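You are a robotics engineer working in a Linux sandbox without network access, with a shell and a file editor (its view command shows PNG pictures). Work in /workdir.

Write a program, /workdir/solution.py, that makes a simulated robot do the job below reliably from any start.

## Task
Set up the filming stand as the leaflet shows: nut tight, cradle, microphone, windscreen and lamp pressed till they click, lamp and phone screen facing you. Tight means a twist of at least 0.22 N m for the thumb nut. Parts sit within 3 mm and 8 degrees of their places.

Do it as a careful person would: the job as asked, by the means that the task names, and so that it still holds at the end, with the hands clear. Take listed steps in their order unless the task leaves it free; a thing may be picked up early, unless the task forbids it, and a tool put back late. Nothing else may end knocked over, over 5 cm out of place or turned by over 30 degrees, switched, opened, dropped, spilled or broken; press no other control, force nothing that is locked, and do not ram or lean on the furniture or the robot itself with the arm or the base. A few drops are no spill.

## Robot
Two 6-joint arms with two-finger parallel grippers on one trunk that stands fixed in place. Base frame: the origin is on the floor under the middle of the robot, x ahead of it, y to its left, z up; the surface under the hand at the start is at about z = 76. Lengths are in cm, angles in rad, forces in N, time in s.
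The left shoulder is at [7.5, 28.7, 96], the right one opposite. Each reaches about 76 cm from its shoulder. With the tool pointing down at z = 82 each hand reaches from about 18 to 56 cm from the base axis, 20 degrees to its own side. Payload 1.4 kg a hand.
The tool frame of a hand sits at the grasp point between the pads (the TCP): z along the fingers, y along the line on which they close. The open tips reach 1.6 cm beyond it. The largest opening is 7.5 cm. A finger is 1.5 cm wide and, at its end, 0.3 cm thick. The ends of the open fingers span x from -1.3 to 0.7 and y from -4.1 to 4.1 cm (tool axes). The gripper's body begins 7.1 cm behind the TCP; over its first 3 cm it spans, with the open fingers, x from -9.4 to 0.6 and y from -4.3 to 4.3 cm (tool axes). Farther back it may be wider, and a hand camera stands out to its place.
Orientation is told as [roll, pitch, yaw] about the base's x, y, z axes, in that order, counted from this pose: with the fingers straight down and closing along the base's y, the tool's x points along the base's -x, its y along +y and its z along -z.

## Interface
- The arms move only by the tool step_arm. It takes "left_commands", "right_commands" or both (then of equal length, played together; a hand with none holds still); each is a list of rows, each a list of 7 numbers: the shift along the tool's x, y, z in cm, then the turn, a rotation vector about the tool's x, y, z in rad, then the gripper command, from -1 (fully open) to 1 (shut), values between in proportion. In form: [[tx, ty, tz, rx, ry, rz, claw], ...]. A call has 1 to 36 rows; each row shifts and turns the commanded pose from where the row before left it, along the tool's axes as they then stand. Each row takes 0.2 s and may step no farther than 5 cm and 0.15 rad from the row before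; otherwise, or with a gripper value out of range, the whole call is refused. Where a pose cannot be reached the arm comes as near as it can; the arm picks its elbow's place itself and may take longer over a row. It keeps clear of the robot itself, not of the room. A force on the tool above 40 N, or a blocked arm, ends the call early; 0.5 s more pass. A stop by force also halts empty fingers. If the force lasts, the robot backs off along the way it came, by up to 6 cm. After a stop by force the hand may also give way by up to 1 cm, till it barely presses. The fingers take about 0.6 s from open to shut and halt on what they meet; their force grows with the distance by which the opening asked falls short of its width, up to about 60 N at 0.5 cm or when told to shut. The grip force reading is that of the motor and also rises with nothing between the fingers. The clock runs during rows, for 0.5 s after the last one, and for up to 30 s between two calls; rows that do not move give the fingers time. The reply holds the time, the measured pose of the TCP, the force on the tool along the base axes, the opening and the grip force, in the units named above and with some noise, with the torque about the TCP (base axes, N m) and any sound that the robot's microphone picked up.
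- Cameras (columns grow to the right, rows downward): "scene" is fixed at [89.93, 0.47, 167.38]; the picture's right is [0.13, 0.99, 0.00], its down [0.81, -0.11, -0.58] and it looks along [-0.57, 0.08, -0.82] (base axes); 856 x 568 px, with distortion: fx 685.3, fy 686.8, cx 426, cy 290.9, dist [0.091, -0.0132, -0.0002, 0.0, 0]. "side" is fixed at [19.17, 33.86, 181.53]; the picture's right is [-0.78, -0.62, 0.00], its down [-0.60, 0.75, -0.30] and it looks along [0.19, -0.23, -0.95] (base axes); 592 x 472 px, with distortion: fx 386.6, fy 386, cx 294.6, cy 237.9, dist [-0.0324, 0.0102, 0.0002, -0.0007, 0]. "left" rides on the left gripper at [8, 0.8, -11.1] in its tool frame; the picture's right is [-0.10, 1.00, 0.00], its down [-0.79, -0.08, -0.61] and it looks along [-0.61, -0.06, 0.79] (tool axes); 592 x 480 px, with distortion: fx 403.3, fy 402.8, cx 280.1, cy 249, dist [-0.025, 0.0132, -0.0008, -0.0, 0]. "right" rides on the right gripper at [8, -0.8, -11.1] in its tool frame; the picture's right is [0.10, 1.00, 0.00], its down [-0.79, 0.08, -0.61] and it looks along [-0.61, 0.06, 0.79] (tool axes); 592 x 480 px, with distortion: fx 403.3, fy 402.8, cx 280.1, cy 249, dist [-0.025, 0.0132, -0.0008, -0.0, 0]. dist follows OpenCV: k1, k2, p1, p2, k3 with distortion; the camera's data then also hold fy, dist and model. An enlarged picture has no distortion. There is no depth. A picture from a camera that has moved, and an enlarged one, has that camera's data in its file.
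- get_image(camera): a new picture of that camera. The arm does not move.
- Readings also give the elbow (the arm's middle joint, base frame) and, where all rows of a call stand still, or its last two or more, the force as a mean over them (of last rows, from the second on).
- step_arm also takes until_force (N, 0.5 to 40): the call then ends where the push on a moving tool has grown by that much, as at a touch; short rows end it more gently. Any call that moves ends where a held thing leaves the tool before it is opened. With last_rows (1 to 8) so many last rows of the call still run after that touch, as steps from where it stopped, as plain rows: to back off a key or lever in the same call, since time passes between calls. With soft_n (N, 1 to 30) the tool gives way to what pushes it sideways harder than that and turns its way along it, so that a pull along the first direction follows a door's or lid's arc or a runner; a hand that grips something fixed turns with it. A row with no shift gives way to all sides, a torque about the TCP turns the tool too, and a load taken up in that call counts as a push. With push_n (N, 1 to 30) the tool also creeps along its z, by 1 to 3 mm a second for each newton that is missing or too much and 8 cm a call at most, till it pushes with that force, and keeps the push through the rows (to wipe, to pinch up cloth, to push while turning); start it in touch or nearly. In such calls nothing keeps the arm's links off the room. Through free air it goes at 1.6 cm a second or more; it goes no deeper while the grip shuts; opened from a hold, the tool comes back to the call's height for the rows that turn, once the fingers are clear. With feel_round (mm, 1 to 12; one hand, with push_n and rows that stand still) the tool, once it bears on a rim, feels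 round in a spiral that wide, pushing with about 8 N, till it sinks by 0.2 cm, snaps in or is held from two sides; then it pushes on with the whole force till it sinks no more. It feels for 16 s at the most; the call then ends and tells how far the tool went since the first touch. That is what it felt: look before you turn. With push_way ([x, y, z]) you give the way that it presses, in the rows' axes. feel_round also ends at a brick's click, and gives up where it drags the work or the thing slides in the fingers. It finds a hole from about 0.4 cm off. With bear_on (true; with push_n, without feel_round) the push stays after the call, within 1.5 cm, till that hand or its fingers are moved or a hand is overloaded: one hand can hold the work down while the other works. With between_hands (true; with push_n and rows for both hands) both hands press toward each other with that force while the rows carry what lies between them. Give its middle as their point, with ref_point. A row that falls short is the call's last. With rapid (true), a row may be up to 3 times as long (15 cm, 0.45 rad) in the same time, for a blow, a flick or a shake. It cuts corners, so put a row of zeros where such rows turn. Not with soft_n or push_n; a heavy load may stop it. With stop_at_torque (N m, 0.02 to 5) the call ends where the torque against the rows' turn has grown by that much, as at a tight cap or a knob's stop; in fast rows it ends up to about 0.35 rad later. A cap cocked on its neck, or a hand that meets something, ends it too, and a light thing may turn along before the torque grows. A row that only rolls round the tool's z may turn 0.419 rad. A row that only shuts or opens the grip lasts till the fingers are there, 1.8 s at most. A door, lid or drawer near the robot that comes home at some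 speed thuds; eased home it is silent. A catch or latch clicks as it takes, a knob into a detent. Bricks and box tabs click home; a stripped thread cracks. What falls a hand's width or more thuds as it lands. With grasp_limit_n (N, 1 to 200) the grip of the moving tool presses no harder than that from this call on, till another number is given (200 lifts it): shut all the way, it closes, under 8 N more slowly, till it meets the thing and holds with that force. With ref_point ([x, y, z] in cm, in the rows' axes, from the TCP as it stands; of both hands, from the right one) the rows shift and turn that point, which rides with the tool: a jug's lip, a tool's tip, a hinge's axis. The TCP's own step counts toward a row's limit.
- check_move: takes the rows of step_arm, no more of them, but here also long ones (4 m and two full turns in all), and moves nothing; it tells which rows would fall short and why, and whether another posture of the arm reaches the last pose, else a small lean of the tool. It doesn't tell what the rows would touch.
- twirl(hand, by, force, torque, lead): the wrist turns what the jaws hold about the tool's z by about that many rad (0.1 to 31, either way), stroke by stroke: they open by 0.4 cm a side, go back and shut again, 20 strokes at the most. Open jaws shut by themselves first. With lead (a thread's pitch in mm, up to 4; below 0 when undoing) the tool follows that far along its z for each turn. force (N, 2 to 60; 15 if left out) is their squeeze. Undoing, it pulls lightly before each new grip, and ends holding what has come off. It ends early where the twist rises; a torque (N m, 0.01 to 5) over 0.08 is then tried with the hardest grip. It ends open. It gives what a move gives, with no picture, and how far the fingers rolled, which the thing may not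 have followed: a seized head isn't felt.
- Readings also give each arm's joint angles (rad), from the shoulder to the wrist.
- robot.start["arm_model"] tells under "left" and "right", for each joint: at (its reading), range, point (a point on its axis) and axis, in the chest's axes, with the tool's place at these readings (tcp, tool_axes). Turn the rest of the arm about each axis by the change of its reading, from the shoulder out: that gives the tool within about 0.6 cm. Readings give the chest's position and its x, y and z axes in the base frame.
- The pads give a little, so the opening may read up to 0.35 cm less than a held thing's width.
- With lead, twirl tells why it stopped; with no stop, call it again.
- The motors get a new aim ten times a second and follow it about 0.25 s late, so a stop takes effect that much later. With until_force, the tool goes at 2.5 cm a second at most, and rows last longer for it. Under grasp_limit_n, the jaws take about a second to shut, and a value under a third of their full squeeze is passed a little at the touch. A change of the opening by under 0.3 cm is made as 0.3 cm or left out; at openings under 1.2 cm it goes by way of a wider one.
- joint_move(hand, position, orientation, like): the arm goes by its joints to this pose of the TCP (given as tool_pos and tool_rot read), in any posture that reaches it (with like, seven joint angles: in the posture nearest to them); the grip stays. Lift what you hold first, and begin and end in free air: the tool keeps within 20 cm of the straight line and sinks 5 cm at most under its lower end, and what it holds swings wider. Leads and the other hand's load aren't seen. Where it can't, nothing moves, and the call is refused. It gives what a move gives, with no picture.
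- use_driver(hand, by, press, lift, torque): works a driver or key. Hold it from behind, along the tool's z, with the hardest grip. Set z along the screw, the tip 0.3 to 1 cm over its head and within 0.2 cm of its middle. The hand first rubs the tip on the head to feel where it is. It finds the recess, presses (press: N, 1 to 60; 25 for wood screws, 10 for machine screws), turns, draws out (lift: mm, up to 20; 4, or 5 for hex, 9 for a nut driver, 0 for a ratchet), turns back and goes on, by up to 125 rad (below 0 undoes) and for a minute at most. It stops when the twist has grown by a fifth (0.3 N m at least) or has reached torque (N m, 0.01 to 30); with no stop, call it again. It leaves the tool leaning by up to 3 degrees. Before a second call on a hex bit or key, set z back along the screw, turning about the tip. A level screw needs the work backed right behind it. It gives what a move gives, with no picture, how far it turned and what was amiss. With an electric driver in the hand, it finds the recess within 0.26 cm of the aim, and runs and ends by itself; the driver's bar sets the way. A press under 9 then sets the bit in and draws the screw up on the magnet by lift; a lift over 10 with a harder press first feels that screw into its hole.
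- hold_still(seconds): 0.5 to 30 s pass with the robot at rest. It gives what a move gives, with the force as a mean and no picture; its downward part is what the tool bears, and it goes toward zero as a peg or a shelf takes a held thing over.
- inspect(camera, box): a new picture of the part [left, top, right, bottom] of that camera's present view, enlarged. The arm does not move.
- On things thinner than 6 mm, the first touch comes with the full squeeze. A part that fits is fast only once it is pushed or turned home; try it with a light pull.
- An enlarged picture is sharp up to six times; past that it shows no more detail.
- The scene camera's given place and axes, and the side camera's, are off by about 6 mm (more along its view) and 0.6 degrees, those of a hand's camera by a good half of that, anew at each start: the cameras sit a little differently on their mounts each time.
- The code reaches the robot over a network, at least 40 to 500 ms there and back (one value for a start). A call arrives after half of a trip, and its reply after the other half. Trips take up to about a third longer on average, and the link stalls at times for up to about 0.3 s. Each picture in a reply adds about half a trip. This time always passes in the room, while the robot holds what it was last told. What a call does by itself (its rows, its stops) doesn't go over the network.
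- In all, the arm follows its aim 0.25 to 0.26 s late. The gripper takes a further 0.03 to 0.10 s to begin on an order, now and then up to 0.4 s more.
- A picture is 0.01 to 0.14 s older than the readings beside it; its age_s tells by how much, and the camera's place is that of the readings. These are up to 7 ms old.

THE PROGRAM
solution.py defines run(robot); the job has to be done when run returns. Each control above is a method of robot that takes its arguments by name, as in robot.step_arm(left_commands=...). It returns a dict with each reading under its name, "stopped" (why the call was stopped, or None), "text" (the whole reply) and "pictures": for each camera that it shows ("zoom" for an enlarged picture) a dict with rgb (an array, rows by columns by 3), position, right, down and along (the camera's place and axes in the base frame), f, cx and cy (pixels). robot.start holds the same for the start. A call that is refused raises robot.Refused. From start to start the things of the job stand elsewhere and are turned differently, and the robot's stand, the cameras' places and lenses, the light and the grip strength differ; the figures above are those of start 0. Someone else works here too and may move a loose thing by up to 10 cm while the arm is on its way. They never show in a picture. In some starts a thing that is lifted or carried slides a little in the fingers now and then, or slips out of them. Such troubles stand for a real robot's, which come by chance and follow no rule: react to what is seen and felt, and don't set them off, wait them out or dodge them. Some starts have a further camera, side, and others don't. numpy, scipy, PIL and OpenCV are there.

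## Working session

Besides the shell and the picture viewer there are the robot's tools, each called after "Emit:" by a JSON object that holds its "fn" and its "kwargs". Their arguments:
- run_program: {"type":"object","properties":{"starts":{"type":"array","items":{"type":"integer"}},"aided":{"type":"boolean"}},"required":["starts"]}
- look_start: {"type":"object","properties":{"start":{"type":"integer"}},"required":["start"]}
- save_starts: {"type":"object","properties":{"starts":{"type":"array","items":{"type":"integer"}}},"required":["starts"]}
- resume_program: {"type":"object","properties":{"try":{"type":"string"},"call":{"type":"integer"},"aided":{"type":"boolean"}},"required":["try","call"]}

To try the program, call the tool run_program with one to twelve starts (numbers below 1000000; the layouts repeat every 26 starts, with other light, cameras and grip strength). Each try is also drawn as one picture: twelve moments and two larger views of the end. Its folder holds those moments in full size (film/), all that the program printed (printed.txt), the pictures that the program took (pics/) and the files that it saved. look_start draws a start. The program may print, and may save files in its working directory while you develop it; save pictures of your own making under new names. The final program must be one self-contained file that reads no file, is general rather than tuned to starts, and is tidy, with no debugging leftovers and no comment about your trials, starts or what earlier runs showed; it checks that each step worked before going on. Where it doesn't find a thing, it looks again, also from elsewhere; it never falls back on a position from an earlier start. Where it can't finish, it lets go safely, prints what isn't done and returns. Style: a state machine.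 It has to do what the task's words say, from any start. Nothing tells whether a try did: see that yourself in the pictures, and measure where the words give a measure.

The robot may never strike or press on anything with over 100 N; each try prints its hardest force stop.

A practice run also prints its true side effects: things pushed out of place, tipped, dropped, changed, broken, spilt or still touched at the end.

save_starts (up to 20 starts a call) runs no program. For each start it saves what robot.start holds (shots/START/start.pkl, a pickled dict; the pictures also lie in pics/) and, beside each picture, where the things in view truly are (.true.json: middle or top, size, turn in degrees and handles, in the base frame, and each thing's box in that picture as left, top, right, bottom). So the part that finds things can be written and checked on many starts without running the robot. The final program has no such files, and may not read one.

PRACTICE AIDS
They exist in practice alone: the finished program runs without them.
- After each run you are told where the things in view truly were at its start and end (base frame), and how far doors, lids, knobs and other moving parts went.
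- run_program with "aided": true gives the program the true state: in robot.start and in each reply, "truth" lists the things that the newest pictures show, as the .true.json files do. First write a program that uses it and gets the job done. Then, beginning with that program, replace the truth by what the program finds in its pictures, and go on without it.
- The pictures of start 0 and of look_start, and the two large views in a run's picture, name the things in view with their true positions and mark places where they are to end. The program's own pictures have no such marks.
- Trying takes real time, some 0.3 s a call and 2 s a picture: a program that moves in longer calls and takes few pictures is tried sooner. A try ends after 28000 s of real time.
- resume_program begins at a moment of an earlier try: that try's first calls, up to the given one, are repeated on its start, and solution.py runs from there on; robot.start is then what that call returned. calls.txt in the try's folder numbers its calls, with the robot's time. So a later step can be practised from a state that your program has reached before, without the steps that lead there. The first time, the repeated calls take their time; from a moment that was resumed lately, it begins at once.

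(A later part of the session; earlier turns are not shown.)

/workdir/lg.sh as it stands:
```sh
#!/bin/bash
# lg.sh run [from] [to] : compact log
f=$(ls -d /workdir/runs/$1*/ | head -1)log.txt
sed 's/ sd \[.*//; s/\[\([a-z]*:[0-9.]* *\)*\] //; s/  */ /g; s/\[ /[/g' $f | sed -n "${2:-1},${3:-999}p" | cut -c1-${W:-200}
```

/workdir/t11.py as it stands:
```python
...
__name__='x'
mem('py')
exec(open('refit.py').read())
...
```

```bash
cd /workdir && cat src/vision.py src/shape.py
```

```text
# ---------------------------------------------------------------- seeing

EDGE_NOISE, SLACKS = 1.2, (24, 14, 8, 4, 2)  # pixels
MODEL_FLAWS = np.array([0.025] * 3 + [0.004] * 3)  # cm and rad


def camera_pose(picture):
    u, _, vt = np.linalg.svd(np.c_[picture['right'], picture['down'], picture['along']])
    return pose(picture['position'], u @ vt)


class Lens:
    """The geometry of a picture from a camera frame."""

    def __init__(self, picture, camera):
        self.camera, self.f, self.size = camera, float(picture['f']), np.array(np.shape(picture['rgb'])[1::-1])
        self.centre = np.array([picture['cx'], picture['cy']], float) - 0.5

    def project(self, points):
        p = apply(inv(self.camera.T), points)
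        return self.centre + self.f * p[..., :2] / np.maximum(p[..., 2:], 0.5), p[..., 2]

    def shows(self, points, others=(), border=4):
        """Which points lie in the picture with none of the other things before them."""
        uv, depth = self.project(points)
        shown = (depth > 3) & (uv > border).all(-1) & (uv < self.size - 1 - border).all(-1)
        for other in others:
            seen, back = np.flatnonzero(shown), inv(other.T)
            shown[seen] = ~other.shape.hides(apply(back, self.camera.position), apply(back, points[seen]), other.blur)
        return shown


class View(Lens):
    """One picture, without distortion."""

    def __init__(self, picture, camera):
        super().__init__(picture, camera)
        rgb = np.asarray(picture['rgb'], np.uint8)
        if 'dist' in picture:
            lens = lambda fy: np.array([[self.f, 0, self.centre[0]], [0, fy, self.centre[1]], [0, 0, 1]])
            maps = cv2.initUndistortRectifyMap(lens(picture.get('fy', self.f)), np.array(picture['dist'], float), None,
                                               lens(self.f), tuple(map(int, self.size)), cv2.CV_32FC1)
            rgb = cv2.remap(rgb, *maps, cv2.INTER_CUBIC, borderMode=cv2.BORDER_REPLICATE)
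        self.rgb = cv2.GaussianBlur(rgb.astype(np.float32), (0, 0), 0.7)
        self.maps = {}

    def colours(self, uv):
        flat = np.asarray(uv, np.float32).reshape(-1, uv.shape[-2], 2)
        return cv2.remap(self.rgb, flat, None, cv2.INTER_LINEAR, borderMode=cv2.BORDER_REPLICATE).reshape(*uv.shape[:-1], 3)

    def slopes(self):
        """The gradients of brightness and of redness, each with how much it counts."""
        log, slopes = np.log(cv2.GaussianBlur(self.rgb, (0, 0), 0.7) + 14), []
        for channel, faint in ((log.mean(2), 0.035), ((log[..., 0] - log[..., 1]) * 1.5, 0.05)):
            size, angle = cv2.cartToPolar(*(cv2.Sobel(channel, cv2.CV_32F, *d) / 8 for d in ((1, 0), (0, 1))))
            slopes.append((np.uint8(angle * 40.7), np.uint8(255 * size ** 2 / (size ** 2 + faint ** 2))))
        return slopes

    def response(self, kind, direction):
        """For each slack, how well the pixels show an edge of this kind (0 any, 1 brighter, 2 redder) and direction."""
        if (kind, direction) not in self.maps:
            cosine = np.cos((np.arange(256) + 0.5) / 40.7 - direction * math.pi / 8)
            aligned = np.uint8(255 * (np.maximum(cosine, 0) if kind else cosine) ** 6)
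            sharp = np.maximum.reduce([cv2.multiply(cv2.LUT(angle, aligned), size, scale=1 / 255)
                                       for angle, size in (self.slopes[kind - 1:kind] if kind else self.slopes)])
            self.maps[kind, direction] = maps = {}
            for slack in SLACKS:
                wide = cv2.dilate(sharp, np.ones((slack + 1, slack + 1), np.uint8))
                maps[slack] = cv2.GaussianBlur(cv2.resize(wide, None, fx=2 / slack, fy=2 / slack, interpolation=cv2.INTER_AREA), (0, 0), 1)
        return self.maps[kind, direction]


class Outline:
    """The points of a thing's edges that a view should show."""

    def __init__(self, view, body, others=(), spacing=7.0, border=4):
        self.view, self.body, shape = view, body, body.shape
        eye = apply(inv(body.T), view.camera.position)
        facing = np.einsum('nkc,nc->nk', shape.normals, unit(eye - shape.ends.mean(1)))
        front = facing > 0
        contour = front[:, 0] != front[:, 1]
        keep = np.flatnonzero(contour | (shape.drawn & (facing.min(1) > 0.1)))
        ends = apply(inv(view.camera.T) @ body.T, shape.ends[keep])
        depth = np.maximum(ends[..., 2].mean(1), 8)
        spans = view.f * length(np.cross(ends[:, 1] - ends[:, 0], unit(ends.mean(1)))) / depth + 1e-9
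        total = np.r_[0, np.cumsum(spans)]
        marks = np.arange(spacing / 2, total[-1], spacing)
        k = np.searchsorted(total, marks) - 1
        a, b = shape.ends[keep[k], 0], shape.ends[keep[k], 1]
        points = a + (b - a) * ((marks - total[k]) / spans[k])[:, None]
        seen = np.flatnonzero(view.shows(apply(body.T, points), [o for o in others if o is not body], border))
        seen = seen[~shape.hides(eye, points[seen])]
        edge = keep[k[seen]]
        self.points, self.tangents = points[seen], unit(b - a)[seen]
        contrast = (TONES[shape.tones[edge]] * (front[edge] * [1, -1])[..., None]).sum(1)
        self.kind = np.where(contrast[:, 1] != 0, 2, np.where(contrast[:, 0] != 0, 1, 0))
        self.sign = np.where(np.where(self.kind == 2, contrast[:, 1], contrast[:, 0]) < 0, -1.0, 1.0)
        self.weight = np.where(contour[edge] | (self.kind > 0), 1.0, 0.4)

    def __len__(self):
        return len(self.points)

    def place(self):
        """Pixels, edge normals (toward the brighter or redder side) and pixel motion for a twist of the thing."""
        world = apply(self.body.T, self.points)
        self.uv, depth = self.view.project(world)
        axes = self.view.camera.T[:3, :3].T
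        slope = (self.uv - self.view.centre)[..., None] * axes[2]
        motion = (self.view.f * axes[:2] - slope) / np.maximum(depth, 0.5)[:, None, None]
        self.motion = np.concatenate([motion, -motion @ skew(world)], 2)
        along = unit(np.einsum('nij,nj->ni', motion, self.tangents @ self.body.T[:3, :3].T))
        self.normal = np.c_[along[:, 1], -along[:, 0]] * self.sign[:, None]
        return self

    def candidates(self, reach):
        """The strongest edges across each point: their pixels and strengths."""
        across = np.arange(-reach - 2, reach + 3.0)
        along = np.array([-2.0, 0, 2])[:, None, None, None] * np.c_[-self.normal[:, 1], self.normal[:, 0]][:, None]
        colour = self.view.colours(self.uv[:, None] + across[:, None] * self.normal[:, None] + along).mean(0)
        step, level = colour[:, 2:] - colour[:, :-2], (colour[:, 2:] + colour[:, :-2]) / 2
        size, change = length(step), step / (level + 14)
        agrees = np.where(self.kind[:, None] == 2, change[..., 0] - change[..., 1], change.sum(2)) > 0
        contrast = length(change)[:, 1:-1]
        before, here, after = size[:, :-2], size[:, 1:-1], size[:, 2:]
        strength = contrast ** 2 / (contrast ** 2 + 0.11 ** 2) * ((here >= before) & (here > after) & (here > 3.5))
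        strength *= np.where(agrees[:, 1:-1] | (self.kind[:, None] == 0), 1.0, np.where(self.kind == 1, 0.4, 0.1)[:, None])
        offset = across[2:-2] + 0.5 * (before - after) / np.minimum(before - 2 * here + after, -1e-6) * (strength > 0)
        best = np.argsort(-strength, 1)[:, :4]
        self.strengths = np.take_along_axis(strength, best, 1)
        self.found = self.uv[:, None] + np.take_along_axis(offset, best, 1)[..., None] * self.normal[:, None]
        return self

    def misfit(self, tolerance):
        """Distance to the likeliest edge (pixels), and how far it is to be trusted."""
        gaps = ((self.found - self.uv[:, None]) * self.normal[:, None]).sum(2)
        trust = self.strengths / (1 + (gaps / tolerance) ** 2) ** 2
        rows, best = np.arange(len(gaps)), trust.argmax(1)
        return gaps[rows, best], trust[rows, best]


class Fit:
    """Changes the belief, within its doubts, till the things' edges lie on those in the views."""

    def __init__(self, belief, views, bodies, others=()):
        self.belief, self.home, self.others = belief, belief.values(), others
        self.pairs = [(v, b) for v in views for b in bodies if len(Outline(v, b, others, 9.0, -15)) > 2]
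        doubts, ways = np.linalg.eigh(belief.covariance)
        root = ways * np.sqrt(np.maximum(doubts, 0))
        twists = [(b.jacobian() - v.camera.jacobian()) @ root for v, b in self.pairs]
        _, sizes, ways = np.linalg.svd(np.vstack([np.zeros((1, len(root))), *twists]), full_matrices=False)
        ways = ways[:max(1, (sizes > 1e-6).sum())].T
        self.root, self.twists = root @ ways, {pair: t @ ways for pair, t in zip(self.pairs, twists)}
        self.state = np.zeros(ways.shape[1])
        self.quality, self.shares, self.evidence = 0.0, {}, {}

    def set(self, state):
        self.state = state
        self.belief.set(self.home, self.root @ state)

    def outlines(self, spacing, border=4):
        made = (Outline(view, body, self.others, spacing, border) for view, body in self.pairs)
        return [o.place() for o in made if len(o) > 1]

    def guesses(self, count):
        """Likely states from a random search that narrows step by step."""
        rng, parts, outlines = np.random.default_rng(0), [], self.outlines(7.0, -15)
        for o in outlines:
            pick = np.flatnonzero(rng.random(len(o)) < max(320 / sum(map(len, outlines)), 25 / len(o)))
            direction = np.round(np.arctan2(o.normal[:, 1], o.normal[:, 0]) * 8 / math.pi).astype(int)
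            group = o.kind * 16 + direction % np.where(o.kind, 16, 8)
            parts.append((o.view, o.uv[pick], o.motion[pick] @ self.twists[o.view, o.body], group[pick], o.weight[pick]))
        if not parts:
            return []
        rows = np.vstack([part[2].reshape(-1, len(self.state)) for part in parts])
        spread, ways = np.linalg.eigh(rows.T @ rows / len(rows))
        spread = np.sqrt(np.maximum(spread, 1e-9))
        if spread.max() < 1.5:
            return []
        spread, ways = spread[spread > 0.8], ways[:, spread > 0.8]
        states = np.vstack([0 * spread, 1.2 * rng.standard_normal((2500, len(spread)))])
        for slack in [s for s in SLACKS if s < max(0.7 * spread.max(), 5)]:
            scores = np.zeros(len(states))
            for view, uv, jacobian, groups, weight in parts:
                moved = (uv[..., None] + jacobian @ ways @ states.T + 0.5) / (slack // 2)
                for g in np.unique(groups):
                    image, k = view.response(g // 16, g % 16)[slack], groups == g
                    u, v = moved[k, 0].astype(int), moved[k, 1].astype(int)
                    inside = (u >= 0) & (v >= 0) & (u < image.shape[1]) & (v < image.shape[0])
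                    scores += weight[k] @ np.where(inside, image[v * inside, u * inside], 50) / 255
            scores = scores / sum(part[4].sum() for part in parts) - 0.006 * (states ** 2).sum(1)
            order = np.argsort(-scores)[:400]
            pixels, free, kept = states[order] * spread, np.ones(len(order), bool), []
            while free.any() and len(kept) < 24:
                kept.append(np.argmax(free))
                free &= length(pixels - pixels[kept[-1]]) > max(0.5 * slack, 2.5)
            best = states[order[kept]]
            jitter = rng.standard_normal((60, *best.shape)) * np.minimum(0.4 * slack / spread, 0.6)
            states = np.vstack([best, *(best + jitter * rng.uniform(0.3, 1.2, (60, 1, 1)))])
        return list(best[:count] @ ways.T)

    def refine(self, tolerances, spacing):
        """Robust least squares from the present state; gives the share of the edges that is borne out."""
        self.quality, self.shares = 0.0, {}
        for tolerance in tolerances:
            outlines = [o.candidates(int(2 * tolerance + 2)) for o in self.outlines(spacing)]
            for _ in range(3):
                information, pull, self.evidence = np.eye(len(self.state)), -self.state, {}
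                for o in outlines:
                    (gaps, trust), twists = o.misfit(tolerance), self.twists[o.view, o.body]
                    rows = np.einsum('ni,nij->nj', o.normal, o.motion)
                    weighted = rows.T * trust * o.weight * spacing / 7 / (EDGE_NOISE * tolerance) ** 2
                    self.evidence[o] = weighted @ rows
                    information, pull = information + twists.T @ self.evidence[o] @ twists, pull + twists.T @ weighted @ gaps
                self.set(self.state + np.linalg.solve(information, pull))
                outlines = [o.place() for o in outlines]
        for o in outlines:
            self.shares[o.body] = self.shares.get(o.body, 0) + np.array([o.misfit(1.8)[1] @ o.weight, o.weight.sum()])
        got, of = sum(self.shares.values(), np.zeros(2))
        self.quality = got / (of + 4)
        return self.quality

    def solve(self, count=3):
        """Searches, refines the best guesses and keeps the one that the views bear out best."""
        results = []
        for guess in [self.state, *self.guesses(count)]:
            self.set(guess)
            results.append((self.refine((3.5, 2.0, 1.3), 12.0) - 0.003 * self.state @ self.state, self.state))
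        self.set(max(results, key=lambda r: r[0])[1])
        self.refine((1.6, 1.0), 6.0)
        return self

    def share(self, body):
        got, of = self.shares.get(body, (0, 0))
        return got / (of + 4)

    def support(self, body):
        """How many more of a thing's edge points are borne out than would be by chance."""
        got, of = self.shares.get(body, (0, 0))
        return got - 0.3 * of

    def keep(self):
        """Lessens the belief's doubts by what the views told; no view of a thing is trusted beyond its model."""
        information = np.eye(len(self.state))
        for o, evidence in self.evidence.items():
            flaws, twists = adjoint(pose(apply(o.body.T, o.points.mean(0)))) * MODEL_FLAWS, self.twists[o.view, o.body]
            information += twists.T @ np.linalg.solve(np.eye(6) + evidence @ flaws @ flaws.T, evidence) @ twists
        self.belief.covariance -= self.root @ (np.eye(len(self.state)) - np.linalg.inv(information)) @ self.root.T

    def drop(self):
        self.belief.set(self.home)


# ---------------------------------------------------------------- shapes

DARK, LIGHT, RED, METAL, WOOD = range(5)
TONES = np.array([[-1, 0], [1, 0], [0, 1], [0, 0], [0, 0.6]])  # brightness and redness


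def circle(radius, sides=48):
    a = np.arange(sides) * 2 * math.pi / sides
    return radius * np.c_[np.cos(a), np.sin(a)]


def rectangle(depth, width, corner=0.0, steps=4):
    quadrants = [(1, 1), (-1, 1), (-1, -1), (1, -1)]
    if not corner:
        return np.array(quadrants) * [depth / 2, width / 2]
    arc = np.linspace(0, math.pi / 2, steps + 1)
    return np.vstack([np.multiply(s, [depth / 2 - corner, width / 2 - corner])
                      + corner * np.c_[np.cos(arc + k * math.pi / 2), np.sin(arc + k * math.pi / 2)]
                      for k, s in enumerate(quadrants)])


def inset(outline, by):
    """A convex outline with each side moved inward."""
    side = unit(np.roll(outline, -1, 0) - outline)
    inward = np.c_[-side[:, 1], side[:, 0]]
    before = np.roll(inward, 1, 0)
    return outline + by * (inward + before) / (1 + (inward * before).sum(1, keepdims=True))


def at_height(outline, z):
    return np.c_[outline, np.full(len(outline), float(z))]


def prism(outline, profile):
    """Rings of an outline, for a profile of (inset, height)."""
    return np.array([at_height(inset(outline, by), z) for by, z in profile])


def lathe(profile, sides=48):
    """Rings of a turned body, for a profile of (radius, height)."""
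    return np.array([at_height(circle(r, sides), z) for r, z in profile])


def box(x, y, z):
    """Rings of a box with these spans."""
    return prism(rectangle(x[1] - x[0], y[1] - y[0]) + [np.mean(x), np.mean(y)], [(0, z[0]), (0, z[1])])


def rod(a, b, radius):
    """Rings of a rod from a to b."""
    axes = np.linalg.svd(np.subtract(b, a)[None])[2][1:]
    return np.array([end + circle(radius, 8) @ axes for end in (a, b)])


def rounded(bottom, top, radius):
    """Profile of a slab with rounded rims."""
    arc = [(radius * (1 - math.sin(a)), radius * (1 - math.cos(a))) for a in np.linspace(0, math.pi / 2, 4)]
    return [(by, bottom + h) for by, h in arc] + [(by, top - h) for by, h in arc[::-1]]


class Shape:
    """A thing's edges (to find it in pictures), convex solids (for hiding and clearance) and points on them."""

    def __init__(self, grain=0.5):
        self.ends, self.normals = np.zeros((2, 0, 2, 3))
        self.tones, self.drawn = np.zeros((0, 2), int), np.zeros(0, bool)
        self.grain, self.solids, self.corners, self.cloud = grain, [], [], np.zeros((0, 3))

    def edges(self, a, b, left, right, tones, T, creases=True):
        """Edges from a to b, with the normals and tones of the faces to their left and right."""
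        ends = np.stack([a, b], -2).reshape(-1, 2, 3)
        normals = np.stack([np.broadcast_to(n, np.shape(a)) for n in (left, right)], -2).reshape(-1, 2, 3)
        tones = np.stack([np.broadcast_to(t, np.shape(a)[:-1]) for t in tones], -1).reshape(-1, 2)
        sharp = creases & ((normals[:, 0] * normals[:, 1]).sum(1) < 0.55)
        self.drawn = np.r_[self.drawn, sharp | (tones[:, 0] != tones[:, 1])]
        self.ends = np.concatenate([self.ends, apply(T, ends)])
        self.normals = np.concatenate([self.normals, normals @ T[:3, :3].T])
        self.tones = np.concatenate([self.tones, tones])
        return self

    def solid(self, rings, T=np.eye(4)):
        """The convex solid round these rings."""
        rings = apply(T, rings)
        points = rings.reshape(-1, 3)
        self.corners.append(points)
        planes = np.unique(ConvexHull(points).equations.round(3), axis=0)
        self.solids.append((planes, points.mean(0), length(points - points.mean(0)).max()))
        spans = [*zip(points, np.roll(rings, 1, 1).reshape(-1, 3)), *zip(points, rings[1:].reshape(-1, 3))]
        dense = np.vstack([np.linspace(a, b, 2 + int(length(b - a) / self.grain)) for a, b in spans])
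        self.cloud = np.r_[self.cloud, dense[np.unique((dense / self.grain * 2).round(), axis=0, return_index=True)[1]]]
        self.half = np.ptp(self.cloud, axis=0) / 2
        self.middle = self.cloud.min(0) + self.half
        return self

    def loft(self, rings, tone, T=np.eye(4), solid=True, base=None, creases=True):
        """A skin over rings, from the lowest up; base is the tone of a surface that it rises from."""
        ahead = np.roll(rings, -1, 1)
        faces = unit(np.cross(ahead[1:] - rings[:-1], rings[1:] - ahead[:-1]))
        band = np.broadcast_to(tone, len(faces))
        cap = np.broadcast_to(Z, faces[:1].shape)
        skin = np.concatenate([-cap if base is None else cap, faces, cap])
        tones = np.r_[band[0] if base is None else base, band, band[-1]][:, None]
        self.edges(rings, ahead, skin[1:], skin[:-1], (tones[1:], tones[:-1]), T, creases)
        self.edges(rings[:-1], rings[1:], np.roll(faces, 1, 1), faces, (band[:, None], band[:, None]), T, creases)
        return self.solid(rings[:, ::max(1, rings.shape[1] // 16)], T) if solid else self

    def mark(self, outline, z, inside, outside, T=np.eye(4)):
        """A patch or a hole's rim on a face that looks up."""
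        ring = at_height(outline, z)
        return self.edges(ring, np.roll(ring, -1, 0), Z, Z, (inside, outside), T)

    def hides(self, eye, points, grow=-0.04):
        """Which points are hidden from the eye (both in the shape's frame)."""
        hidden = np.zeros(len(points), bool)
        rays = points - eye
        ways = unit(rays)
        for planes, middle, radius in self.solids:
            offset = middle - eye
            near = np.flatnonzero(offset @ offset - np.maximum(ways @ offset, 0) ** 2 < (radius + abs(grow)) ** 2)
            if len(near):
                slope = rays[near] @ planes[:, :3].T
                cut = (grow - planes[:, 3] - planes[:, :3] @ eye) / np.where(np.abs(slope) < 1e-9, 1e-9, slope)
                enter = np.where(slope <= -1e-9, cut, 0).max(1)
                leave = np.where(slope > -1e-9, cut, 1).min(1)
                hidden[near] |= (0 < enter) & (enter < np.minimum(leave, 1))
        return hidden

    def distance(self, points, most):
        """For each list of points (in the shape's frame), about how far the nearest lies outside it."""
        gaps = np.full(len(points), float(most))
        owner, k = np.nonzero((np.abs(points - self.middle) < self.half + most).all(-1))
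        points = points[owner, k]
        for planes, middle, radius in self.solids if len(owner) else ():
            near = np.flatnonzero(((points - middle) ** 2).sum(1) < (radius + most) ** 2)
            np.minimum.at(gaps, owner[near], (points[near] @ planes[:, :3].T + planes[:, 3]).max(1))
        return gaps

    def gap(self, other, poses, most):
        """How far another shape keeps from this one at each of these poses (in this one's frame)."""
        gaps = np.full(len(poses), float(most))
        spans = np.abs(poses[:, :3, :3]) @ other.half
        near = (np.abs(apply(poses, other.middle) - self.middle) < self.half + spans + most).all(1)
        if near.any():
            gaps[near] = np.minimum(self.distance(apply(poses[near], other.cloud), most),
                                    other.distance(apply(inv(poses[near]), self.cloud), most))
        return gaps
```

```bash
cd /workdir && cat dev.py; cat refit.py; cat t11.py
```

```text
# ================================================================ development only
import os, pickle, time, traceback, sys, glob
np.set_printoptions(precision=2, suppress=True, linewidth=200)
import ctypes, resource
cv2.setNumThreads(1)
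    for _n in ('openblas_set_num_threads', 'openblas_set_num_threads64_', 'scipy_openblas_set_num_threads', 'scipy_openblas_set_num_threads64_'):
        try: getattr(ctypes.CDLL(_l), _n)(1)
        except AttributeError: pass
CFG = dict(stop_at=None, resume=None, state=None, overlays=True)
_t0 = time.time(); _log = None
def out(*a):
    global _log
    if _log is None: _log = open('log.txt', 'w')
    print(*a, file=_log, flush=True)
class Spy:
    def __init__(s, robot): s.r = robot; s.start = robot.start; s.Refused = robot.Refused; s.n = 0; s.last = robot.start; s.hist = []
    def __getattr__(s, k):
        f = getattr(s.r, k)
        def call(**kw):
            r = f(**kw); s.n += 1
            if 'clock' in r: s.last = r
            if k in ('inspect', 'get_image'):
                p = dict(next(iter(r['pictures'].values()))); p['rgb'] = cv2.imencode('.png', p['rgb'])[1]; os.makedirs('raw', exist_ok=True); pickle.dump(p, open(f'raw/{s.n}.pkl', 'wb'))
            for l in r['text'].split('\n') if k not in ('inspect', 'get_image') else ():
                if l.strip() and l.split(':')[0] not in s.start and 'joints allow' not in l and 'mean force' not in l or l.startswith('stopped'): out('   >>', s.n, l[:400])
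            return r
        return call
def overlay(view, bodies, others, flip):
    im = (255 * (np.clip(view.rgb, 0, 255) / 255) ** 0.7).astype(np.uint8)[:, :, ::-1].copy()
    for b in bodies:
        o = Outline(view, b, others, 5.0)
        if len(o) < 2: continue
        o.place().candidates(4); g, t = o.misfit(1.8)
        for p, tt in zip(o.uv, t):
            u, v = np.round(p).astype(int); im[v:v + 2, u:u + 2] = (0, 255, 0) if tt > .35 else (255, 0, 255)
    return cv2.rotate(im, cv2.ROTATE_180) if flip else im
def rel(A, B):
    E = inv(A) @ B; return f"{(E[:3,3]*10).round(1)}mm {np.degrees(rotvec(E[:3,:3])).round(1)}"
def hl(T):
    z = T[:3, 2]; return f"{T[:3,3].round(1)} h{np.degrees(np.arctan2(z[1],z[0])):.0f} l{np.degrees(np.arccos(np.clip(-z[2],-1,1))):.0f}"
def snapshot(job):
    W = job.world; F = W.belief.frames
    return dict(values=W.belief.values(), parents=[F.index(f.parent) if f.parent else None for f in F], cov=W.belief.covariance,
                missing=[t.name for t in W.missing], votes={t.name: v for t, v in W.votes.items()}, todo=[s.part for s in job.todo],
                arms={h: {k: v for k, v in vars(a).items() if isinstance(v, (np.ndarray, float, int))} | dict(q=a.q) for h, a in W.arms.items()},
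                extra={k: v for k, v in vars(job).items() if isinstance(v, (np.ndarray, float, int, bool, str))})
def restore(job, S):
    W = job.world; F = W.belief.frames
    for f, p in zip(F, S['parents']): f.parent = None if p is None else F[p]
    for h, a in W.arms.items():
        d = dict(S['arms'][h]); a.flange.reading = d.pop('q'); vars(a).update(d)
    W.belief.set(S['values']); W.belief.covariance = S['cov']; W.missing = {W.things[n] for n in S['missing']}
    W.votes.update({W.things[n]: v for n, v in S.get('votes', {}).items()})
    by = {s.part: s for s in STEPS}; job.todo = [by[n] for n in S['todo']]; vars(job).update(S['extra'])
def patch(cls, name, after):
    f = getattr(cls, name)
    def g(self, *a, **k):
        r = f(self, *a, **k); after(self, r, *a, **k); return r
    setattr(cls, name, g)
def _learn(W, q, view, bodies, *a, **k):
    view.q = q
def _measure(W, q, thing, views, *a, **k):
    n = W.robot.n; J = W.job
    s = f"  {n} see {thing.name} {q[0]:.2f}{' TURNED' if q[1] else ''}{' v%.0f' % W.votes[thing] if thing.name in TWINS else ''} [" + ' '.join(f"{v.camera.name}:{getattr(v,'q',0):.2f}" for v in views) + ']'
    h = W.holder(thing)
    if h: s += f" inhand {rel(J.last_held,thing.value) if getattr(J,'last_held',None) is not None else ''}"; J.last_held = thing.value
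    else: J.last_held = None
    if J.todo and thing is J.thing:
        base = W.things[J.step.on]; S = J.seats(J.step); S = S[np.argmin(angle_between(S, thing.T))]
        if length(thing.position - S[:3, 3]) < 9 and (h or thing.parent is not W.board):
            s += f" toseat {rel(S,thing.T)} sd {(W.belief.spread(thing,base,thing.position)*10).round(2)}"
        elif not h and J.move: s += f" togrip {rel(thing.T@J.move.hold.grasp.T,J.move.hold.arm.hand.T)}"
    out(s)
    if CFG['overlays']: dump(W, views, n)
def dump(W, views, n):
    os.makedirs('ov', exist_ok=True)
    for v in views:
        fingers = W.arms[v.camera.name].fingers if v.camera.name in HANDS else []
        cv2.imwrite(f'ov/{n:04d}_{v.camera.name}.jpg', overlay(v, W.known() + fingers, W.solids(), v.camera.name in HANDS), [1, 88])
def _settle(arm, ok, T, point=None, **k):
    local = np.zeros(3) if point is None else apply(inv(arm._from), point)
    out(f"  {arm.robot.n} settle {bool(ok)} in {arm.robot.n-arm._n0} err {((apply(arm.hand.T,local)-apply(T,local))*10).round(1)} {angle_between(T,arm.hand.T):.1f}deg margin {arm.chain.margin(arm.q):.2f}")
_s = Arm.settle
def _settle0(arm, *a, **k):
    arm._n0, arm._from = arm.robot.n, arm.hand.T; return _s(arm, *a, **k)
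Arm.settle = _settle0
patch(World, 'learn', _learn); patch(World, 'measure', _measure); patch(Arm, 'settle', _settle)
patch(Arm, 'grip', lambda a, r, w, f=None: out(f"  {a.robot.n} grip {a.side} {w:.1f} {f} -> {a.width} {a.robot.last[a.side+'_grasp_force']}") if f else None)
def _found(W, found, things, views):
    out('  find', np.array([getattr(v, 'q', 0) for v in views]), *[f"{t.name[:3]} {s:.2f} {T[:2,3].round(1)}" for t, (s, T) in found.items()]); dump(W, views, W.robot.n)
patch(World, 'find', _found)
def _route(R, m):
    s, T = '  route', R.thing.T
    while m:
        s += f" {m.hold.arm.side[0].upper()}{m.hold.grasp.width:.1f}{m.hold.grasp.T[:3,3].round(1)} {hl(T@m.hold.grasp.T)} > {hl(m.goal@m.hold.grasp.T)}{' ^' if m.aloft else ' _' if m.onward else ''}"; T = m.goal; m = m.onward
    out(s, f'cost {R.cheapest()[1]:.1f}')
patch(Route, 'solve', _route)
_sight = Job.sight
def _sight0(job, arm, *a, **k):
    os.makedirs('sights', exist_ok=True); n = job.world.robot.n; S = snapshot(job); r = _sight(job, arm, *a, **k)
    pickle.dump((S, n, arm.side, a, k), open(f'sights/{job.world.robot.n}.pkl', 'wb')); return r
Job.sight = _sight0
def _follow(arm, r, path, load=None):
    J = arm.robot.job
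    if load is not None and J.todo:
        out(f"    {arm.robot.n} push rows {len(path)} F {arm.force} M {arm.torque} w {arm.width} off {(J.offset()*10).round(1)}")
patch(Arm, 'follow', _follow)
class Halt(BaseException): pass
def traced(name):
    f = getattr(Job, name)
    def g(job):
        spy = job.world.robot; part = job.todo[0].part if job.todo else '-'
        out(f"== {spy.n} {part} {name} clock {spy.last['clock']:.0f} real {time.time()-_t0:.0f} cpu {time.process_time():.0f} mem {resource.getrusage(0).ru_maxrss//1024}")
        os.makedirs('ck', exist_ok=True); pickle.dump(snapshot(job), open(f'ck/{spy.n}.pkl', 'wb'))
        if CFG['stop_at'] == (part, name): raise Halt
        try: return f(job)
        except Setback as e: out('  !! SETBACK', e); raise
    setattr(Job, name, g)
def run(robot):
    for name in 'survey plan search pick set_down hand_over seat press tighten release check recover finish give_up clear_way mend'.split():
        if hasattr(Job, name): traced(name)
    spy = Spy(robot)
    try:
        if CFG['resume']:
            folder, n = CFG['resume']; spy.start = pickle.load(open(f'{folder}/start.pkl', 'rb')); spy.n = n
        pickle.dump(spy.start, open('start.pkl', 'wb'))
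        job = Job(spy); job.world.job = spy.job = job
        if CFG['resume']:
            restore(job, pickle.load(open(f'{folder}/ck/{n}.pkl', 'rb')))
            if 'clock' not in spy.last: spy.last = dict(clock=0)
            if CFG['state'] not in (None, 'plan') and CFG.get('replan', True): job.plan()
        if 'experiment' in globals(): experiment(job, spy)
        else: job.run(getattr(job, CFG['state'] or ('plan' if CFG['resume'] else 'survey')))
    except Halt: out('halted')
    except Exception: out(traceback.format_exc())
    out(f"== {spy.n} end clock {spy.last['clock']:.0f} real {time.time()-_t0:.0f} cpu {time.process_time():.0f} mem {resource.getrusage(0).ru_maxrss//1024}")
# refit.py run n... : replays Job.sight offline; overlays to v/ov
exec(open('tools.py').read())
_d=open('dev.py').read(); exec(_d[:_d.index('_sight = Job.sight')].replace("def overlay(","def overlay2(").replace("overlay(v, W","overlay2(v, W").replace("'ov'","'v/ov'").replace("f'ov/","f'v/ov/"))
out=print
class Replay:
    def __init__(s,folder,n): s.folder,s.n,s.start,s.Refused=folder,n,pickle.load(open(f'{folder}/start.pkl','rb')),Exception
    def pic(s):
        s.n+=1; p=pickle.load(open(f'{s.folder}/raw/{s.n}.pkl','rb')); p['rgb']=cv2.imdecode(p['rgb'],1); return p
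    def inspect(s,camera,box): return dict(pictures=dict(zoom=s.pic()))
    def get_image(s,camera): return dict(pictures={camera:s.pic()})
def load(folder,n):
    S,n0,side,a,k=pickle.load(open(f'{folder}/sights/{n}.pkl','rb')); job=Job(Replay(folder,n0)); job.world.job=job; restore(job,S); return job,job.world.arms[side],a,k
if __name__=='__main__':
    folder=glob.glob(f'runs/{sys.argv[1]}*')[0]
    for n in sys.argv[2:]:
        job,arm,a,k=load(folder,n); job.move=Move(Hold(arm,Grasp(pose(),0,0)),None,0,None)
        try: job.sight(arm,*a,**k)
        except Setback: pass
import resource,tracemalloc
__name__='x'
mem('py')
exec(open('refit.py').read())
mem('import')
r=Replay('runs/027_start4',2); job=Job(r); W=job.world; W.job=job; mem('world')
pictures = r.start['pictures']
views = [View(pictures[name], W.lenses[name].camera) for name in W.fixed + list(HANDS)]
W.find_board(views); mem('board')
W.find([W.things[n] for n in LOOSE],views); mem('find')
for st in STEPS[:5]:
    job.todo=[st]; 
    try: job.plan()
    except Setback as e: print(e)
    mem(st.part)
```

```bash
cd /workdir && W=170 ./lg.sh 027_start3 | grep -v "push rows" | head -150
```

```text
== 0 remote survey clock 0 real 0 cpu 0
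 find [0.6 0.53 0.66 0.7 ] win 0.75 [30.6 29.5] nut 0.57 [56.8 -8.6] rem 0.62 [33.4 -37.7] cra 0.70 [41.4 -40.8] mic 0.63 [45.5 17.1]
== 6 remote plan clock 15 real 197 cpu 35
 route R3.3[-0. 0.6 2.2] [32.9 -37.8 79. ] h-178 l0 > [30.8 -21.4 79. ] h165 l0 _ L3.3[-0. 1.4 2. ] [30.4 -20.7 78.9] h-59 l44 > [44. 1.7 80.3] h-89 l44 cost 5.8
== 6 remote pick clock 15 real 197 cpu 35
 10 see remote 0.82 v102 togrip [-0. 3. -61.5]mm [-0.1 -0.1 9.5]
== 11 remote plan clock 54 real 207 cpu 37
 route R3.3[-0. 0.6 2.2] [33.1 -37.8 79. ] h3 l0 > [31. -21.3 79. ] h170 l0 _ L3.3[-0. 1.4 2. ] [30.5 -20.6 78.8] h-59 l44 > [44.1 1.7 80.3] h-89 l44 cost 5.8
== 11 remote pick clock 54 real 208 cpu 37
 15 see remote 0.83 v210 togrip [2.9 1.5 -63.1]mm [-0. 0.5 -0.3]
 16 settle True in 1 err [0. -0.6 0.9] 0.4deg margin 0.83
 17 see remote 0.81 v210 togrip [0.4 0.7 -18.8]mm [-0.2 -0.5 0. ]
 18 settle True in 1 err [-0.9 1.4 0.8] 0.4deg margin 0.89
 19 see remote 0.85 v210 togrip [1.2 1.2 -0.2]mm [-0.4 -0.5 0.1]
 20 settle True in 1 err [-0.9 0.2 -1. ] 0.5deg margin 0.90
 21 grip right 0.0 20 -> 3.24 17.4
 24 see remote 0.63 v210 inhand 
== 24 remote plan clock 99 real 810 cpu 164
 route R3.3[0. 0.5 2. ] [33.5 -37.8 81.9] h-24 l0 > [38.7 -13.4 78.8] h-22 l2 _ L3.3[-0. 1.4 2. ] [38. -13. 78.8] h-29 l44 > [44.2 1.7 80.3] h-89 l44 cost 5.7
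== 24 remote set_down clock 99 real 811 cpu 164
 26 see remote 0.58 v210 inhand [0.1 -0.4 -0.7]mm [-0. 0.2 0.8]
 27 settle True in 1 err [1. -1.6 0. ] 0.3deg margin 0.77
 31 see remote 0.81 v210 togrip [1.5 -0.4 -64.5]mm [-0. -0.3 0.5]
== 31 remote plan clock 116 real 829 cpu 165
 route L3.3[-0. 1.4 2. ] [38.1 -13.1 78.8] h-30 l44 > [44.4 1.9 80.3] h-89 l44 cost 1.2
== 31 remote pick clock 116 real 829 cpu 165
 36 see remote 0.82 v210 togrip [-11.1 3.4 -68.6]mm [-0.4 1. 0.4]
 37 settle True in 1 err [0.2 1. -0.7] 0.2deg margin 0.88
 38 see remote 0.74 v210 togrip [1.6 -1.4 -27.9]mm [0.3 0.4 -0.1]
 39 settle True in 1 err [1.1 -0.1 1.3] 0.3deg margin 0.83
 40 see remote 0.73 v210 togrip [-1.2 0.2 -0.2]mm [0.1 0.3 -0.3]
 40 settle True in 0 err [0.7 -0.1 0.9] 0.4deg margin 0.83
 41 grip left 0.0 20 -> 3.2 16.3
 44 see remote 0.70 v210 inhand 
== 44 remote plan clock 144 real 856 cpu 168
 route L3.3[0. 1.2 2.2] [38.1 -13. 81.4] h-30 l43 > [44.4 1.7 80.3] h-89 l44 cost 0.8
== 44 remote seat clock 144 real 856 cpu 168
 47 see remote 0.71 v210 inhand [0.1 -0.3 0.1]mm [0.8 -0.4 0.8] toseat [1.2 -1.8 35.3]mm [0.7 -0.2 1.1]
 50 settle True in 3 err [0.1 -0.4 0.5] 0.2deg margin 0.65
 53 see remote 0.82 v210 inhand [0.1 -0. -0.1]mm [-0.1 0. -0. ] toseat [0.5 0.1 6.4]mm [0.1 -0.1 0. ]
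 53 settle True in 0 err [0.5 0.1 -0.1] 0.1deg margin 0.65
 56 see remote 0.67 v210 inhand [-0. -0.4 0.1]mm [0.1 0.4 0.4] toseat [-0.5 0.1 1.5]mm [-0.2 0.6 0. ]
== 56 remote release clock 161 real 885 cpu 171
 60 see remote 0.72 v210 toseat [-0.3 0.2 0.9]mm [0.3 -0.1 -0.5]
== 60 bar plan clock 166 real 892 cpu 172
 route L3.0[-0. 0.6 0.9] [30. 1.8 78.7] h-89 l34 > [49.9 1.2 83.7] h-89 l34 cost 1.4
== 60 bar pick clock 166 real 892 cpu 173
 64 see bar 0.84 togrip [-11.6 2.5 -79.3]mm [-0.7 -0.6 0.4]
 66 settle False in 2 err [-1.6 0.4 -1.3] 0.4deg margin 0.81
 67 see bar 0.84 togrip [2.2 -0.5 -32.1]mm [-0.1 0.3 -0.3]
 69 settle True in 2 err [-0.6 -0.7 -0.4] 0.6deg margin 0.84
 70 see bar 0.82 togrip [0.3 0.6 -0.2]mm [-0.2 0.8 0.1]
 70 settle True in 0 err [0.6 0.4 0. ] 0.8deg margin 0.84
 71 grip left 0.0 60 -> 2.96 58.3
 74 see bar 0.78 inhand 
== 74 bar plan clock 186 real 917 cpu 175
 route L3.0[0. 0.6 0.9] [29.5 2.5 80.9] h-91 l32 > [49.9 1.3 83.6] h-89 l33 cost 0.8
== 74 bar seat clock 186 real 917 cpu 175
 77 see bar 0.78 inhand [0.1 -0.2 -0. ]mm [-0.1 -0.2 0.1] toseat [-5.6 0.1 76.9]mm [1.1 0.5 -0.1]
 80 settle False in 3 err [-0.8 1.2 -4.3] 0.5deg margin 0.44
 82 see bar 0.79 inhand [-0. 0. 0.]mm [-0. -0. -0.] toseat [-0.6 1. 52.5]mm [0.2 0.5 -0.1]
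 84 settle True in 2 err [-0.1 0.1 -0.1] 0.4deg margin 0.43
 90 see bar 0.82 inhand [0. 0.3 0.2]mm [0. 0. 0.] toseat [-0.3 0.3 -0. ]mm [-0.2 0.3 -0.1]
== 90 bar release clock 215 real 971 cpu 178
 94 see bar 0.83 toseat [0.4 0.3 2.9]mm [13.4 2.2 0.3]
== 94 nut plan clock 220 real 979 cpu 179
 route R3.5[-0.6 0.2 2. ] [56.7 -8.3 78.6] h-13 l34 > [49.4 0.1 86.7] h46 l34 cost 1.3
== 94 nut pick clock 220 real 980 cpu 179
 99 see nut 0.78 togrip [-5.5 -1. -68.4]mm [0.2 0.9 -0.7]
 101 settle False in 2 err [4.1 1.7 3. ] 1.1deg margin 0.59
 102 see nut 0.00 togrip [-2.3 4.4 -28.9]mm [-0.1 -1.2 0. ]
 104 see nut 0.79 togrip [-2. 4.2 -29.1]mm [-0.5 -1.4 -0.4]
 106 settle True in 2 err [0.8 0.6 1.7] 0.1deg margin 0.54
 107 see nut 0.61 togrip [-0.8 0.9 -1. ]mm [0. -0.3 0. ]
 109 settle True in 2 err [0.3 0. 0.6] 0.2deg margin 0.54
 110 grip right 0.0 20 -> 3.36 16.4
 113 see nut 0.80 inhand 
== 113 nut plan clock 257 real 1018 cpu 183
 route R3.5[-0.7 0.2 2. ] [56.6 -8.1 80.9] h-15 l33 > [49.5 0.3 86.7] h46 l34 cost 0.6
== 113 nut seat clock 257 real 1018 cpu 183
 >> 114 stopped in row 6 (right hand): the held thing left the tool; the commanded pose is now the measured one
 !! SETBACK stopped in row 6 (right hand): the held thing left the tool; the commanded pose is now the measured one
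== 114 nut recover clock 261 real 1022 cpu 183
 115 grip right 0.0 20 -> 0.0 24.0
== 115 nut plan clock 262 real 1023 cpu 183
== 115 nut search clock 262 real 1023 cpu 183
 find [0.62 0.59 0.69 0.68] nut 0.64 [55.7 -5.5]
== 120 nut plan clock 270 real 1035 cpu 185
 route R3.5[-0.5 0.1 2. ] [55.3 -5.3 78.7] h-14 l24 > [49.5 0.5 86.8] h31 l24 cost 3.6
== 120 nut pick clock 270 real 1035 cpu 185
 125 see nut 0.78 togrip [-4.5 -0.4 -61.7]mm [1.1 0.3 0.1]
 127 settle False in 2 err [-0.9 -1.1 -2.8] 0.6deg margin 0.38
 128 see nut 0.00 togrip [2.9 0.1 -20.8]mm [-0.2 0.3 0. ]
 130 see nut 0.79 togrip [3. 0.4 -20.9]mm [0.1 0.2 0.4]
 131 settle True in 1 err [-1.1 -0.9 -1. ] 0.4deg margin 0.35
 132 see nut 0.38 togrip [1.4 -1.1 0.6]mm [0.1 0.4 0.1]
 135 settle True in 3 err [0.3 0.8 -0.4] 0.5deg margin 0.33
 136 grip right 0.0 20 -> 3.4 16.5
 139 see nut 0.79 inhand 
== 139 nut plan clock 304 real 1075 cpu 189
 route R3.5[-0.5 0.2 1.8] [55. -5.5 80.6] h-13 l23 > [49.6 0.4 86.6] h47 l23 cost 2.5
== 139 nut seat clock 304 real 1076 cpu 189
 142 see nut 0.82 inhand [-1.6 0.6 -0.1]mm [-0.2 -0.2 0. ] toseat [0.1 -2.7 74.7]mm [-0.2 -0.2 -0.4]
 145 settle False in 3 err [0.5 0.4 -1.8] 0.3deg margin 0.32
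 148 see nut 0.83 inhand [-0.1 0. 0.1]mm [0.1 -0.2 -0.3] toseat [-0.7 -0.7 43.9]mm [0.1 0.1 -0.3]
 150 settle False in 2 err [-1.2 0.5 0.2] 0.7deg margin 0.31
 155 see nut 0.78 inhand [-0.2 0.2 -0. ]mm [0.3 0.4 -0.2] toseat [-0.2 0.1 10.4]mm [0.1 0.2 -0. ]
== 155 nut tighten clock 333 real 1125 cpu 192
 162 see nut 0.81 toseat [0.1 -0. 10.4]mm [0.2 0.2 5.3]
 164 settle False in 2 err [-1.6 -1.6 -0.6] 0.5deg margin 0.76
 165 see nut 0.83 toseat [0.1 0. 10.4]mm [0.2 0.1 4.9]
 167 settle True in 2 err [0.9 -0.4 1.5] 0.5deg margin 0.72
 168 see nut 0.83 toseat [0. 0.1 10.4]mm [0.4 0.1 5.4]
 171 settle False in 3 err [-0.9 0.9 -1.4] 1.0deg margin 0.72
 173 grip left 0.0 9 -> 3.44 10.1
 177 grip left 0.0 9 -> 3.36 12.1
 181 grip left 0.0 9 -> 3.44 9.2
 185 grip left 0.0 9 -> 3.44 12.2
 189 grip left 0.0 9 -> 3.36 9.3
 192 see nut 0.75 toseat [0. -0.1 7. ]mm [0.1 0. 5.4]
 195 grip left 0.0 9 -> 3.44 9.5
 199 grip left 0.0 9 -> 3.44 11.3
 203 grip left 0.0 9 -> 3.36 8.1
 207 grip left 0.0 9 -> 3.44 9.3
 211 grip left 0.0 9 -> 3.44 11.3
 214 see nut 0.70 toseat [0. -0.2 3.6]mm [0. 0.1 5.4]
 217 grip left 0.0 9 -> 3.36 7.5
 221 grip left 0.0 9 -> 3.44 9.6
 225 grip left 0.0 9 -> 3.44 10.1
 229 grip left 0.0 9 -> 3.36 8.2
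 232 see nut 0.66 toseat [0. -0.2 0.9]mm [-0.1 0.1 5.3]
 235 grip left 0.0 9 -> 3.44 10.2
 238 see nut 0.68 toseat [0. -0.2 0.2]mm [-0.2 0.1 5.3]
 241 grip left 0.0 45 -> 3.32 40.6
 264 grip left 0.0 9 -> 3.44 6.6
 267 see nut 0.64 toseat [-0.2 -0.3 -0.1]mm [-0.2 0.1 5.3]
 270 grip left 0.0 45 -> 3.36 39.8
== 275 nut release clock 650 real 1669 cpu 199
 279 see nut 0.70 toseat [-0.5 -0.3 -0.1]mm [-0.6 0.2 5.5]
== 279 cradle plan clock 654 real 1676 cpu 200
 route R3.2[-1.2 -2.8 1.6] [44. -43.2 78.6] h-86 l24 > [33.5 -0.2 78.7] h32 l24 _ L3.2[-1.1 -3.2 1.6] [33.9 0.1 78.7] h166 l0 > [49.2 -16.2 83.9] h2 l89 cost 11.0
== 279 cradle pick clock 654 real 1679 cpu 203
 284 see cradle 0.78 v57 togrip [-6.5 -0.5 -64.4]mm [0.2 0.4 0.3]
 285 settle True in 1 err [-0.7 -1.5 -0.2] 0.1deg margin 0.79
 286 see cradle 0.71 v65 togrip [1.4 0.4 -23.6]mm [-0. -0.2 -0.1]
 287 settle True in 1 err [-1.8 0.1 -0.7] 0.5deg margin 0.82
 288 see cradle 0.73 v75 togrip [1.5 -1.1 -0.2]mm [0.2 0.6 -0.2]
 290 settle True in 2 err [-0.3 0. -0.8] 0.1deg margin 0.82
 291 grip right 0.0 45 -> 3.12 39.3
 294 see cradle 0.84 v151 inhand 
```

```bash
cd /workdir && W=170 ./lg.sh 027_start3 | grep -v "push rows" | sed -n '151,215p'; echo ....; tail -3 runs/027_start3/log.txt | cut -c1-200; for s in 4 5; do grep -a "^==" runs/027_start$s/log.txt | tail -2; done; cat runs/027_start3/printed.txt | tail -20
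```

```text
== 294 cradle plan clock 685 real 1712 cpu 206
 route R3.2[-1.1 -2.8 1.6] [43.7 -43.1 81.4] h-87 l24 > [33.5 -0.2 78.6] h32 l23 _ L3.2[-1.1 -3.2 1.6] [33.8 0.1 78.6] h168 l0 > [49.2 -16.2 83.9] h2 l89 cost 11.4
== 294 cradle set_down clock 685 real 1714 cpu 208
 297 see cradle 0.69 v151 inhand [-0.1 0.1 -0.1]mm [-0. -0.4 -0.2]
 299 settle False in 2 err [-1.7 -1.2 -1.3] 0.4deg margin 1.01
 303 see cradle 0.62 v151 togrip [-10.9 1.4 -66.5]mm [0.8 -0.3 -0.2]
== 303 cradle plan clock 709 real 1748 cpu 210
 route L3.2[-1.1 -3.2 1.6] [33.7 -0.1 78.6] h161 l1 > [49.1 -16.2 83.8] h2 l89 cost 5.8
== 303 cradle pick clock 709 real 1749 cpu 210
 308 see cradle 0.66 v151 togrip [-3. 1. -70.3]mm [0.2 -1.1 -0. ]
 309 settle True in 1 err [0.9 -0.4 1.4] 0.5deg margin 0.67
 310 see cradle 0.56 v151 togrip [-2. -1.4 -24.2]mm [0.4 -0.6 -0.3]
 311 settle True in 1 err [0.4 0.3 1. ] 0.5deg margin 0.74
 312 see cradle 0.48 v151 togrip [-0.7 -0.8 -0.9]mm [0.1 -0.4 0.2]
 312 settle True in 0 err [1. -0.3 0.9] 0.4deg margin 0.74
 313 grip left 0.0 45 -> 3.12 39.4
 316 see cradle 0.65 v151 inhand 
== 316 cradle plan clock 737 real 1781 cpu 213
 route L3.2[-1. -3.3 1.6] [33.3 0.1 81.4] h149 l2 > [49.2 -16.2 83.8] h2 l90 cost 5.6
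== 316 cradle seat clock 737 real 1782 cpu 213
 320 see cradle 0.82 v151 inhand [1.1 -0.6 0.1]mm [0.1 -0.5 -0.2] toseat [3.5 2.4 34.2]mm [1.1 -0.7 -0.8]
 323 settle False in 3 err [1.6 -2.7 8. ] 1.5deg margin 0.21
 326 see cradle 0.52 v151 inhand [-0.1 0.2 0.1]mm [-0. -0.4 0.3] toseat [-2.3 0.6 12.2]mm [-0.7 -1.1 -0.4]
 328 settle False in 2 err [-0.3 0.1 2.3] 1.5deg margin 0.21
 334 see cradle 0.68 v151 inhand [-0.2 0.1 0.2]mm [0.2 -0.8 1.3] toseat [-0.4 3.4 12.2]mm [0.4 0.2 -0.3]
 337 settle False in 3 err [2. -1.2 1.1] 1.0deg margin 0.22
 340 see cradle 0.51 v151 inhand [-0. -0.1 -0. ]mm [-0.2 0. -0.6] toseat [1. 0.9 13.5]mm [-0.1 0.4 -1. ]
 342 settle False in 2 err [0.4 -0.7 -0.7] 1.2deg margin 0.22
 348 see cradle 0.70 v151 inhand [0.2 -0. 0.1]mm [0. -0.5 -0.6] toseat [0.7 -0.3 12.7]mm [1. 0.2 -1.3]
 351 settle False in 3 err [1.2 -1.6 0.2] 0.6deg margin 0.19
 354 see cradle 0.53 v151 inhand [0. 0.1 0. ]mm [-0.1 -0. -1. ] toseat [0.9 0. 14. ]mm [0.6 0.1 0.2]
 356 settle False in 2 err [2.1 -0.7 0.7] 1.0deg margin 0.19
 362 see cradle 0.72 v151 inhand [0. 0.3 0. ]mm [-0. 0. -0.4] toseat [-0.3 1.5 13. ]mm [0.4 0.3 -0.1]
 365 settle True in 3 err [0.5 0.3 -0.1] 0.7deg margin 0.19
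 368 see cradle 0.56 v151 inhand [-0.2 0.2 -0. ]mm [0.1 0.1 0.4] toseat [-0.1 0.9 14. ]mm [-0.6 0.7 0.4]
 370 settle False in 2 err [0.9 -1.1 2.4] 0.5deg margin 0.19
 376 see cradle 0.72 v151 inhand [-0.1 -0. 0.1]mm [0. -0. 0.3] toseat [-0.1 1.5 12.6]mm [0.8 0.1 -0.1]
 !! SETBACK it does not go into its place
== 376 cradle recover clock 852 real 2044 cpu 226
 377 grip left 0.0 45 -> 3.12 39.4
== 378 cradle plan clock 857 real 2052 cpu 226
 route L3.2[-1. -3.3 1.6] [49.4 -16.2 85.7] h3 l88 > [49.3 -16.3 83.9] h3 l88 cost 6.3
== 378 cradle seat clock 857 real 2052 cpu 227
 381 see cradle 0.76 v151 inhand [0.5 -0.2 -0.1]mm [0.2 0.4 0.2] toseat [1.5 1.5 34.2]mm [0.3 0.6 -0. ]
 384 settle False in 3 err [1.1 -2.4 4. ] 0.6deg margin 0.20
 387 see cradle 0.55 v151 inhand [-0.1 0.1 0.1]mm [-0.3 -0.5 -0.8] toseat [-1.3 1.1 12.8]mm [-0.3 -0.4 0.1]
 389 settle False in 2 err [-0.7 -0.8 2.2] 0.7deg margin 0.20
 395 see cradle 0.66 v151 inhand [-0.4 0.2 0. ]mm [0.4 0.1 1.7] toseat [0.1 -1.9 12.5]mm [-0.1 -0. -0.4]
 398 settle False in 3 err [-1.1 1.2 -1. ] 1.1deg margin 0.18
 401 see cradle 0.52 v151 inhand [-0.2 -0.2 0. ]mm [0.2 0.1 1.1] toseat [-1.6 1.1 12.9]mm [0.9 0.3 0.6]
 403 settle False in 2 err [-1.1 0. -1.1] 0.6deg margin 0.19
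 409 see cradle 0.70 v151 inhand [0.3 -0.2 0. ]mm [-0.3 -0.3 -0.5] toseat [0.2 -0.6 12.8]mm [-0.3 0.1 -0.3]
 412 settle True in 3 err [0.3 0. 1.5] 0.5deg margin 0.20
 415 see cradle 0.54 v151 inhand [0.1 -0.1 -0. ]mm [0.1 0. -0.1] toseat [-0.2 -1.2 15.1]mm [-0.3 -0. 0.1]
 417 settle False in 2 err [0.2 -1.8 0.4] 0.3deg margin 0.20
 423 see cradle 0.70 v151 inhand [0.1 0. 0. ]mm [-0.1 -0. -0.2] toseat [-0.5 -0.5 13. ]mm [-0.6 -0. -0.3]
 426 settle False in 3 err [-0.1 -1.4 -2.3] 0.4deg margin 0.21
 429 see cradle 0.52 v151 inhand [-0.1 0.1 0. ]mm [0. -0.1 -0.1] toseat [-0.4 -0.9 12.7]mm [0.1 -0.1 -0.4]
 431 settle False in 2 err [0.5 -1.9 2.9] 1.0deg margin 0.20
 437 see cradle 0.73 v151 inhand [0. 0.1 0. ]mm [0.1 0. 0.1] toseat [-0.2 2.1 12.6]mm [0.4 0.1 -0.9]
 !! SETBACK it does not go into its place
== 437 cradle recover clock 957 real 2306 cpu 239
 438 grip left 0.0 45 -> 3.12 38.5
== 439 cradle plan clock 962 real 2314 cpu 239
 route L3.2[-1.1 -3.3 1.6] [49.3 -16.1 85.6] h1 l87 > [49.3 -16.3 83.9] h2 l88 cost 7.8
....
   >> 950 heard: snap
    950 push rows 13 F [-3.9 -2.7 27.1] M [-0.14  0.34  0.16] w 1.52 off [2.1 1.  5.8]
== 953 end clock 1855 real 4612 cpu 348
== 178 nut finish clock 345 real 1256 cpu 164
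== 178 end clock 345 real 1256 cpu 164
== 392 microphone finish clock 919 real 2105 cpu 242
== 397 end clock 932 real 2118 cpu 243
nut: stopped in row 6 (right hand): the held thing left the tool; the commanded pose is now the measured one
cradle: it does not go into its place
cradle: it does not go into its place
cradle: it does not go into its place
cradle: it does not go into its place
cradle: it does not go into its place
cradle: it did not stay in its place
cradle: it does not go into its place
cradle: it does not go into its place
cradle: it does not go into its place
cradle: it does not go into its place
Not done: cradle, microphone, windscreen, phone, lamp
```

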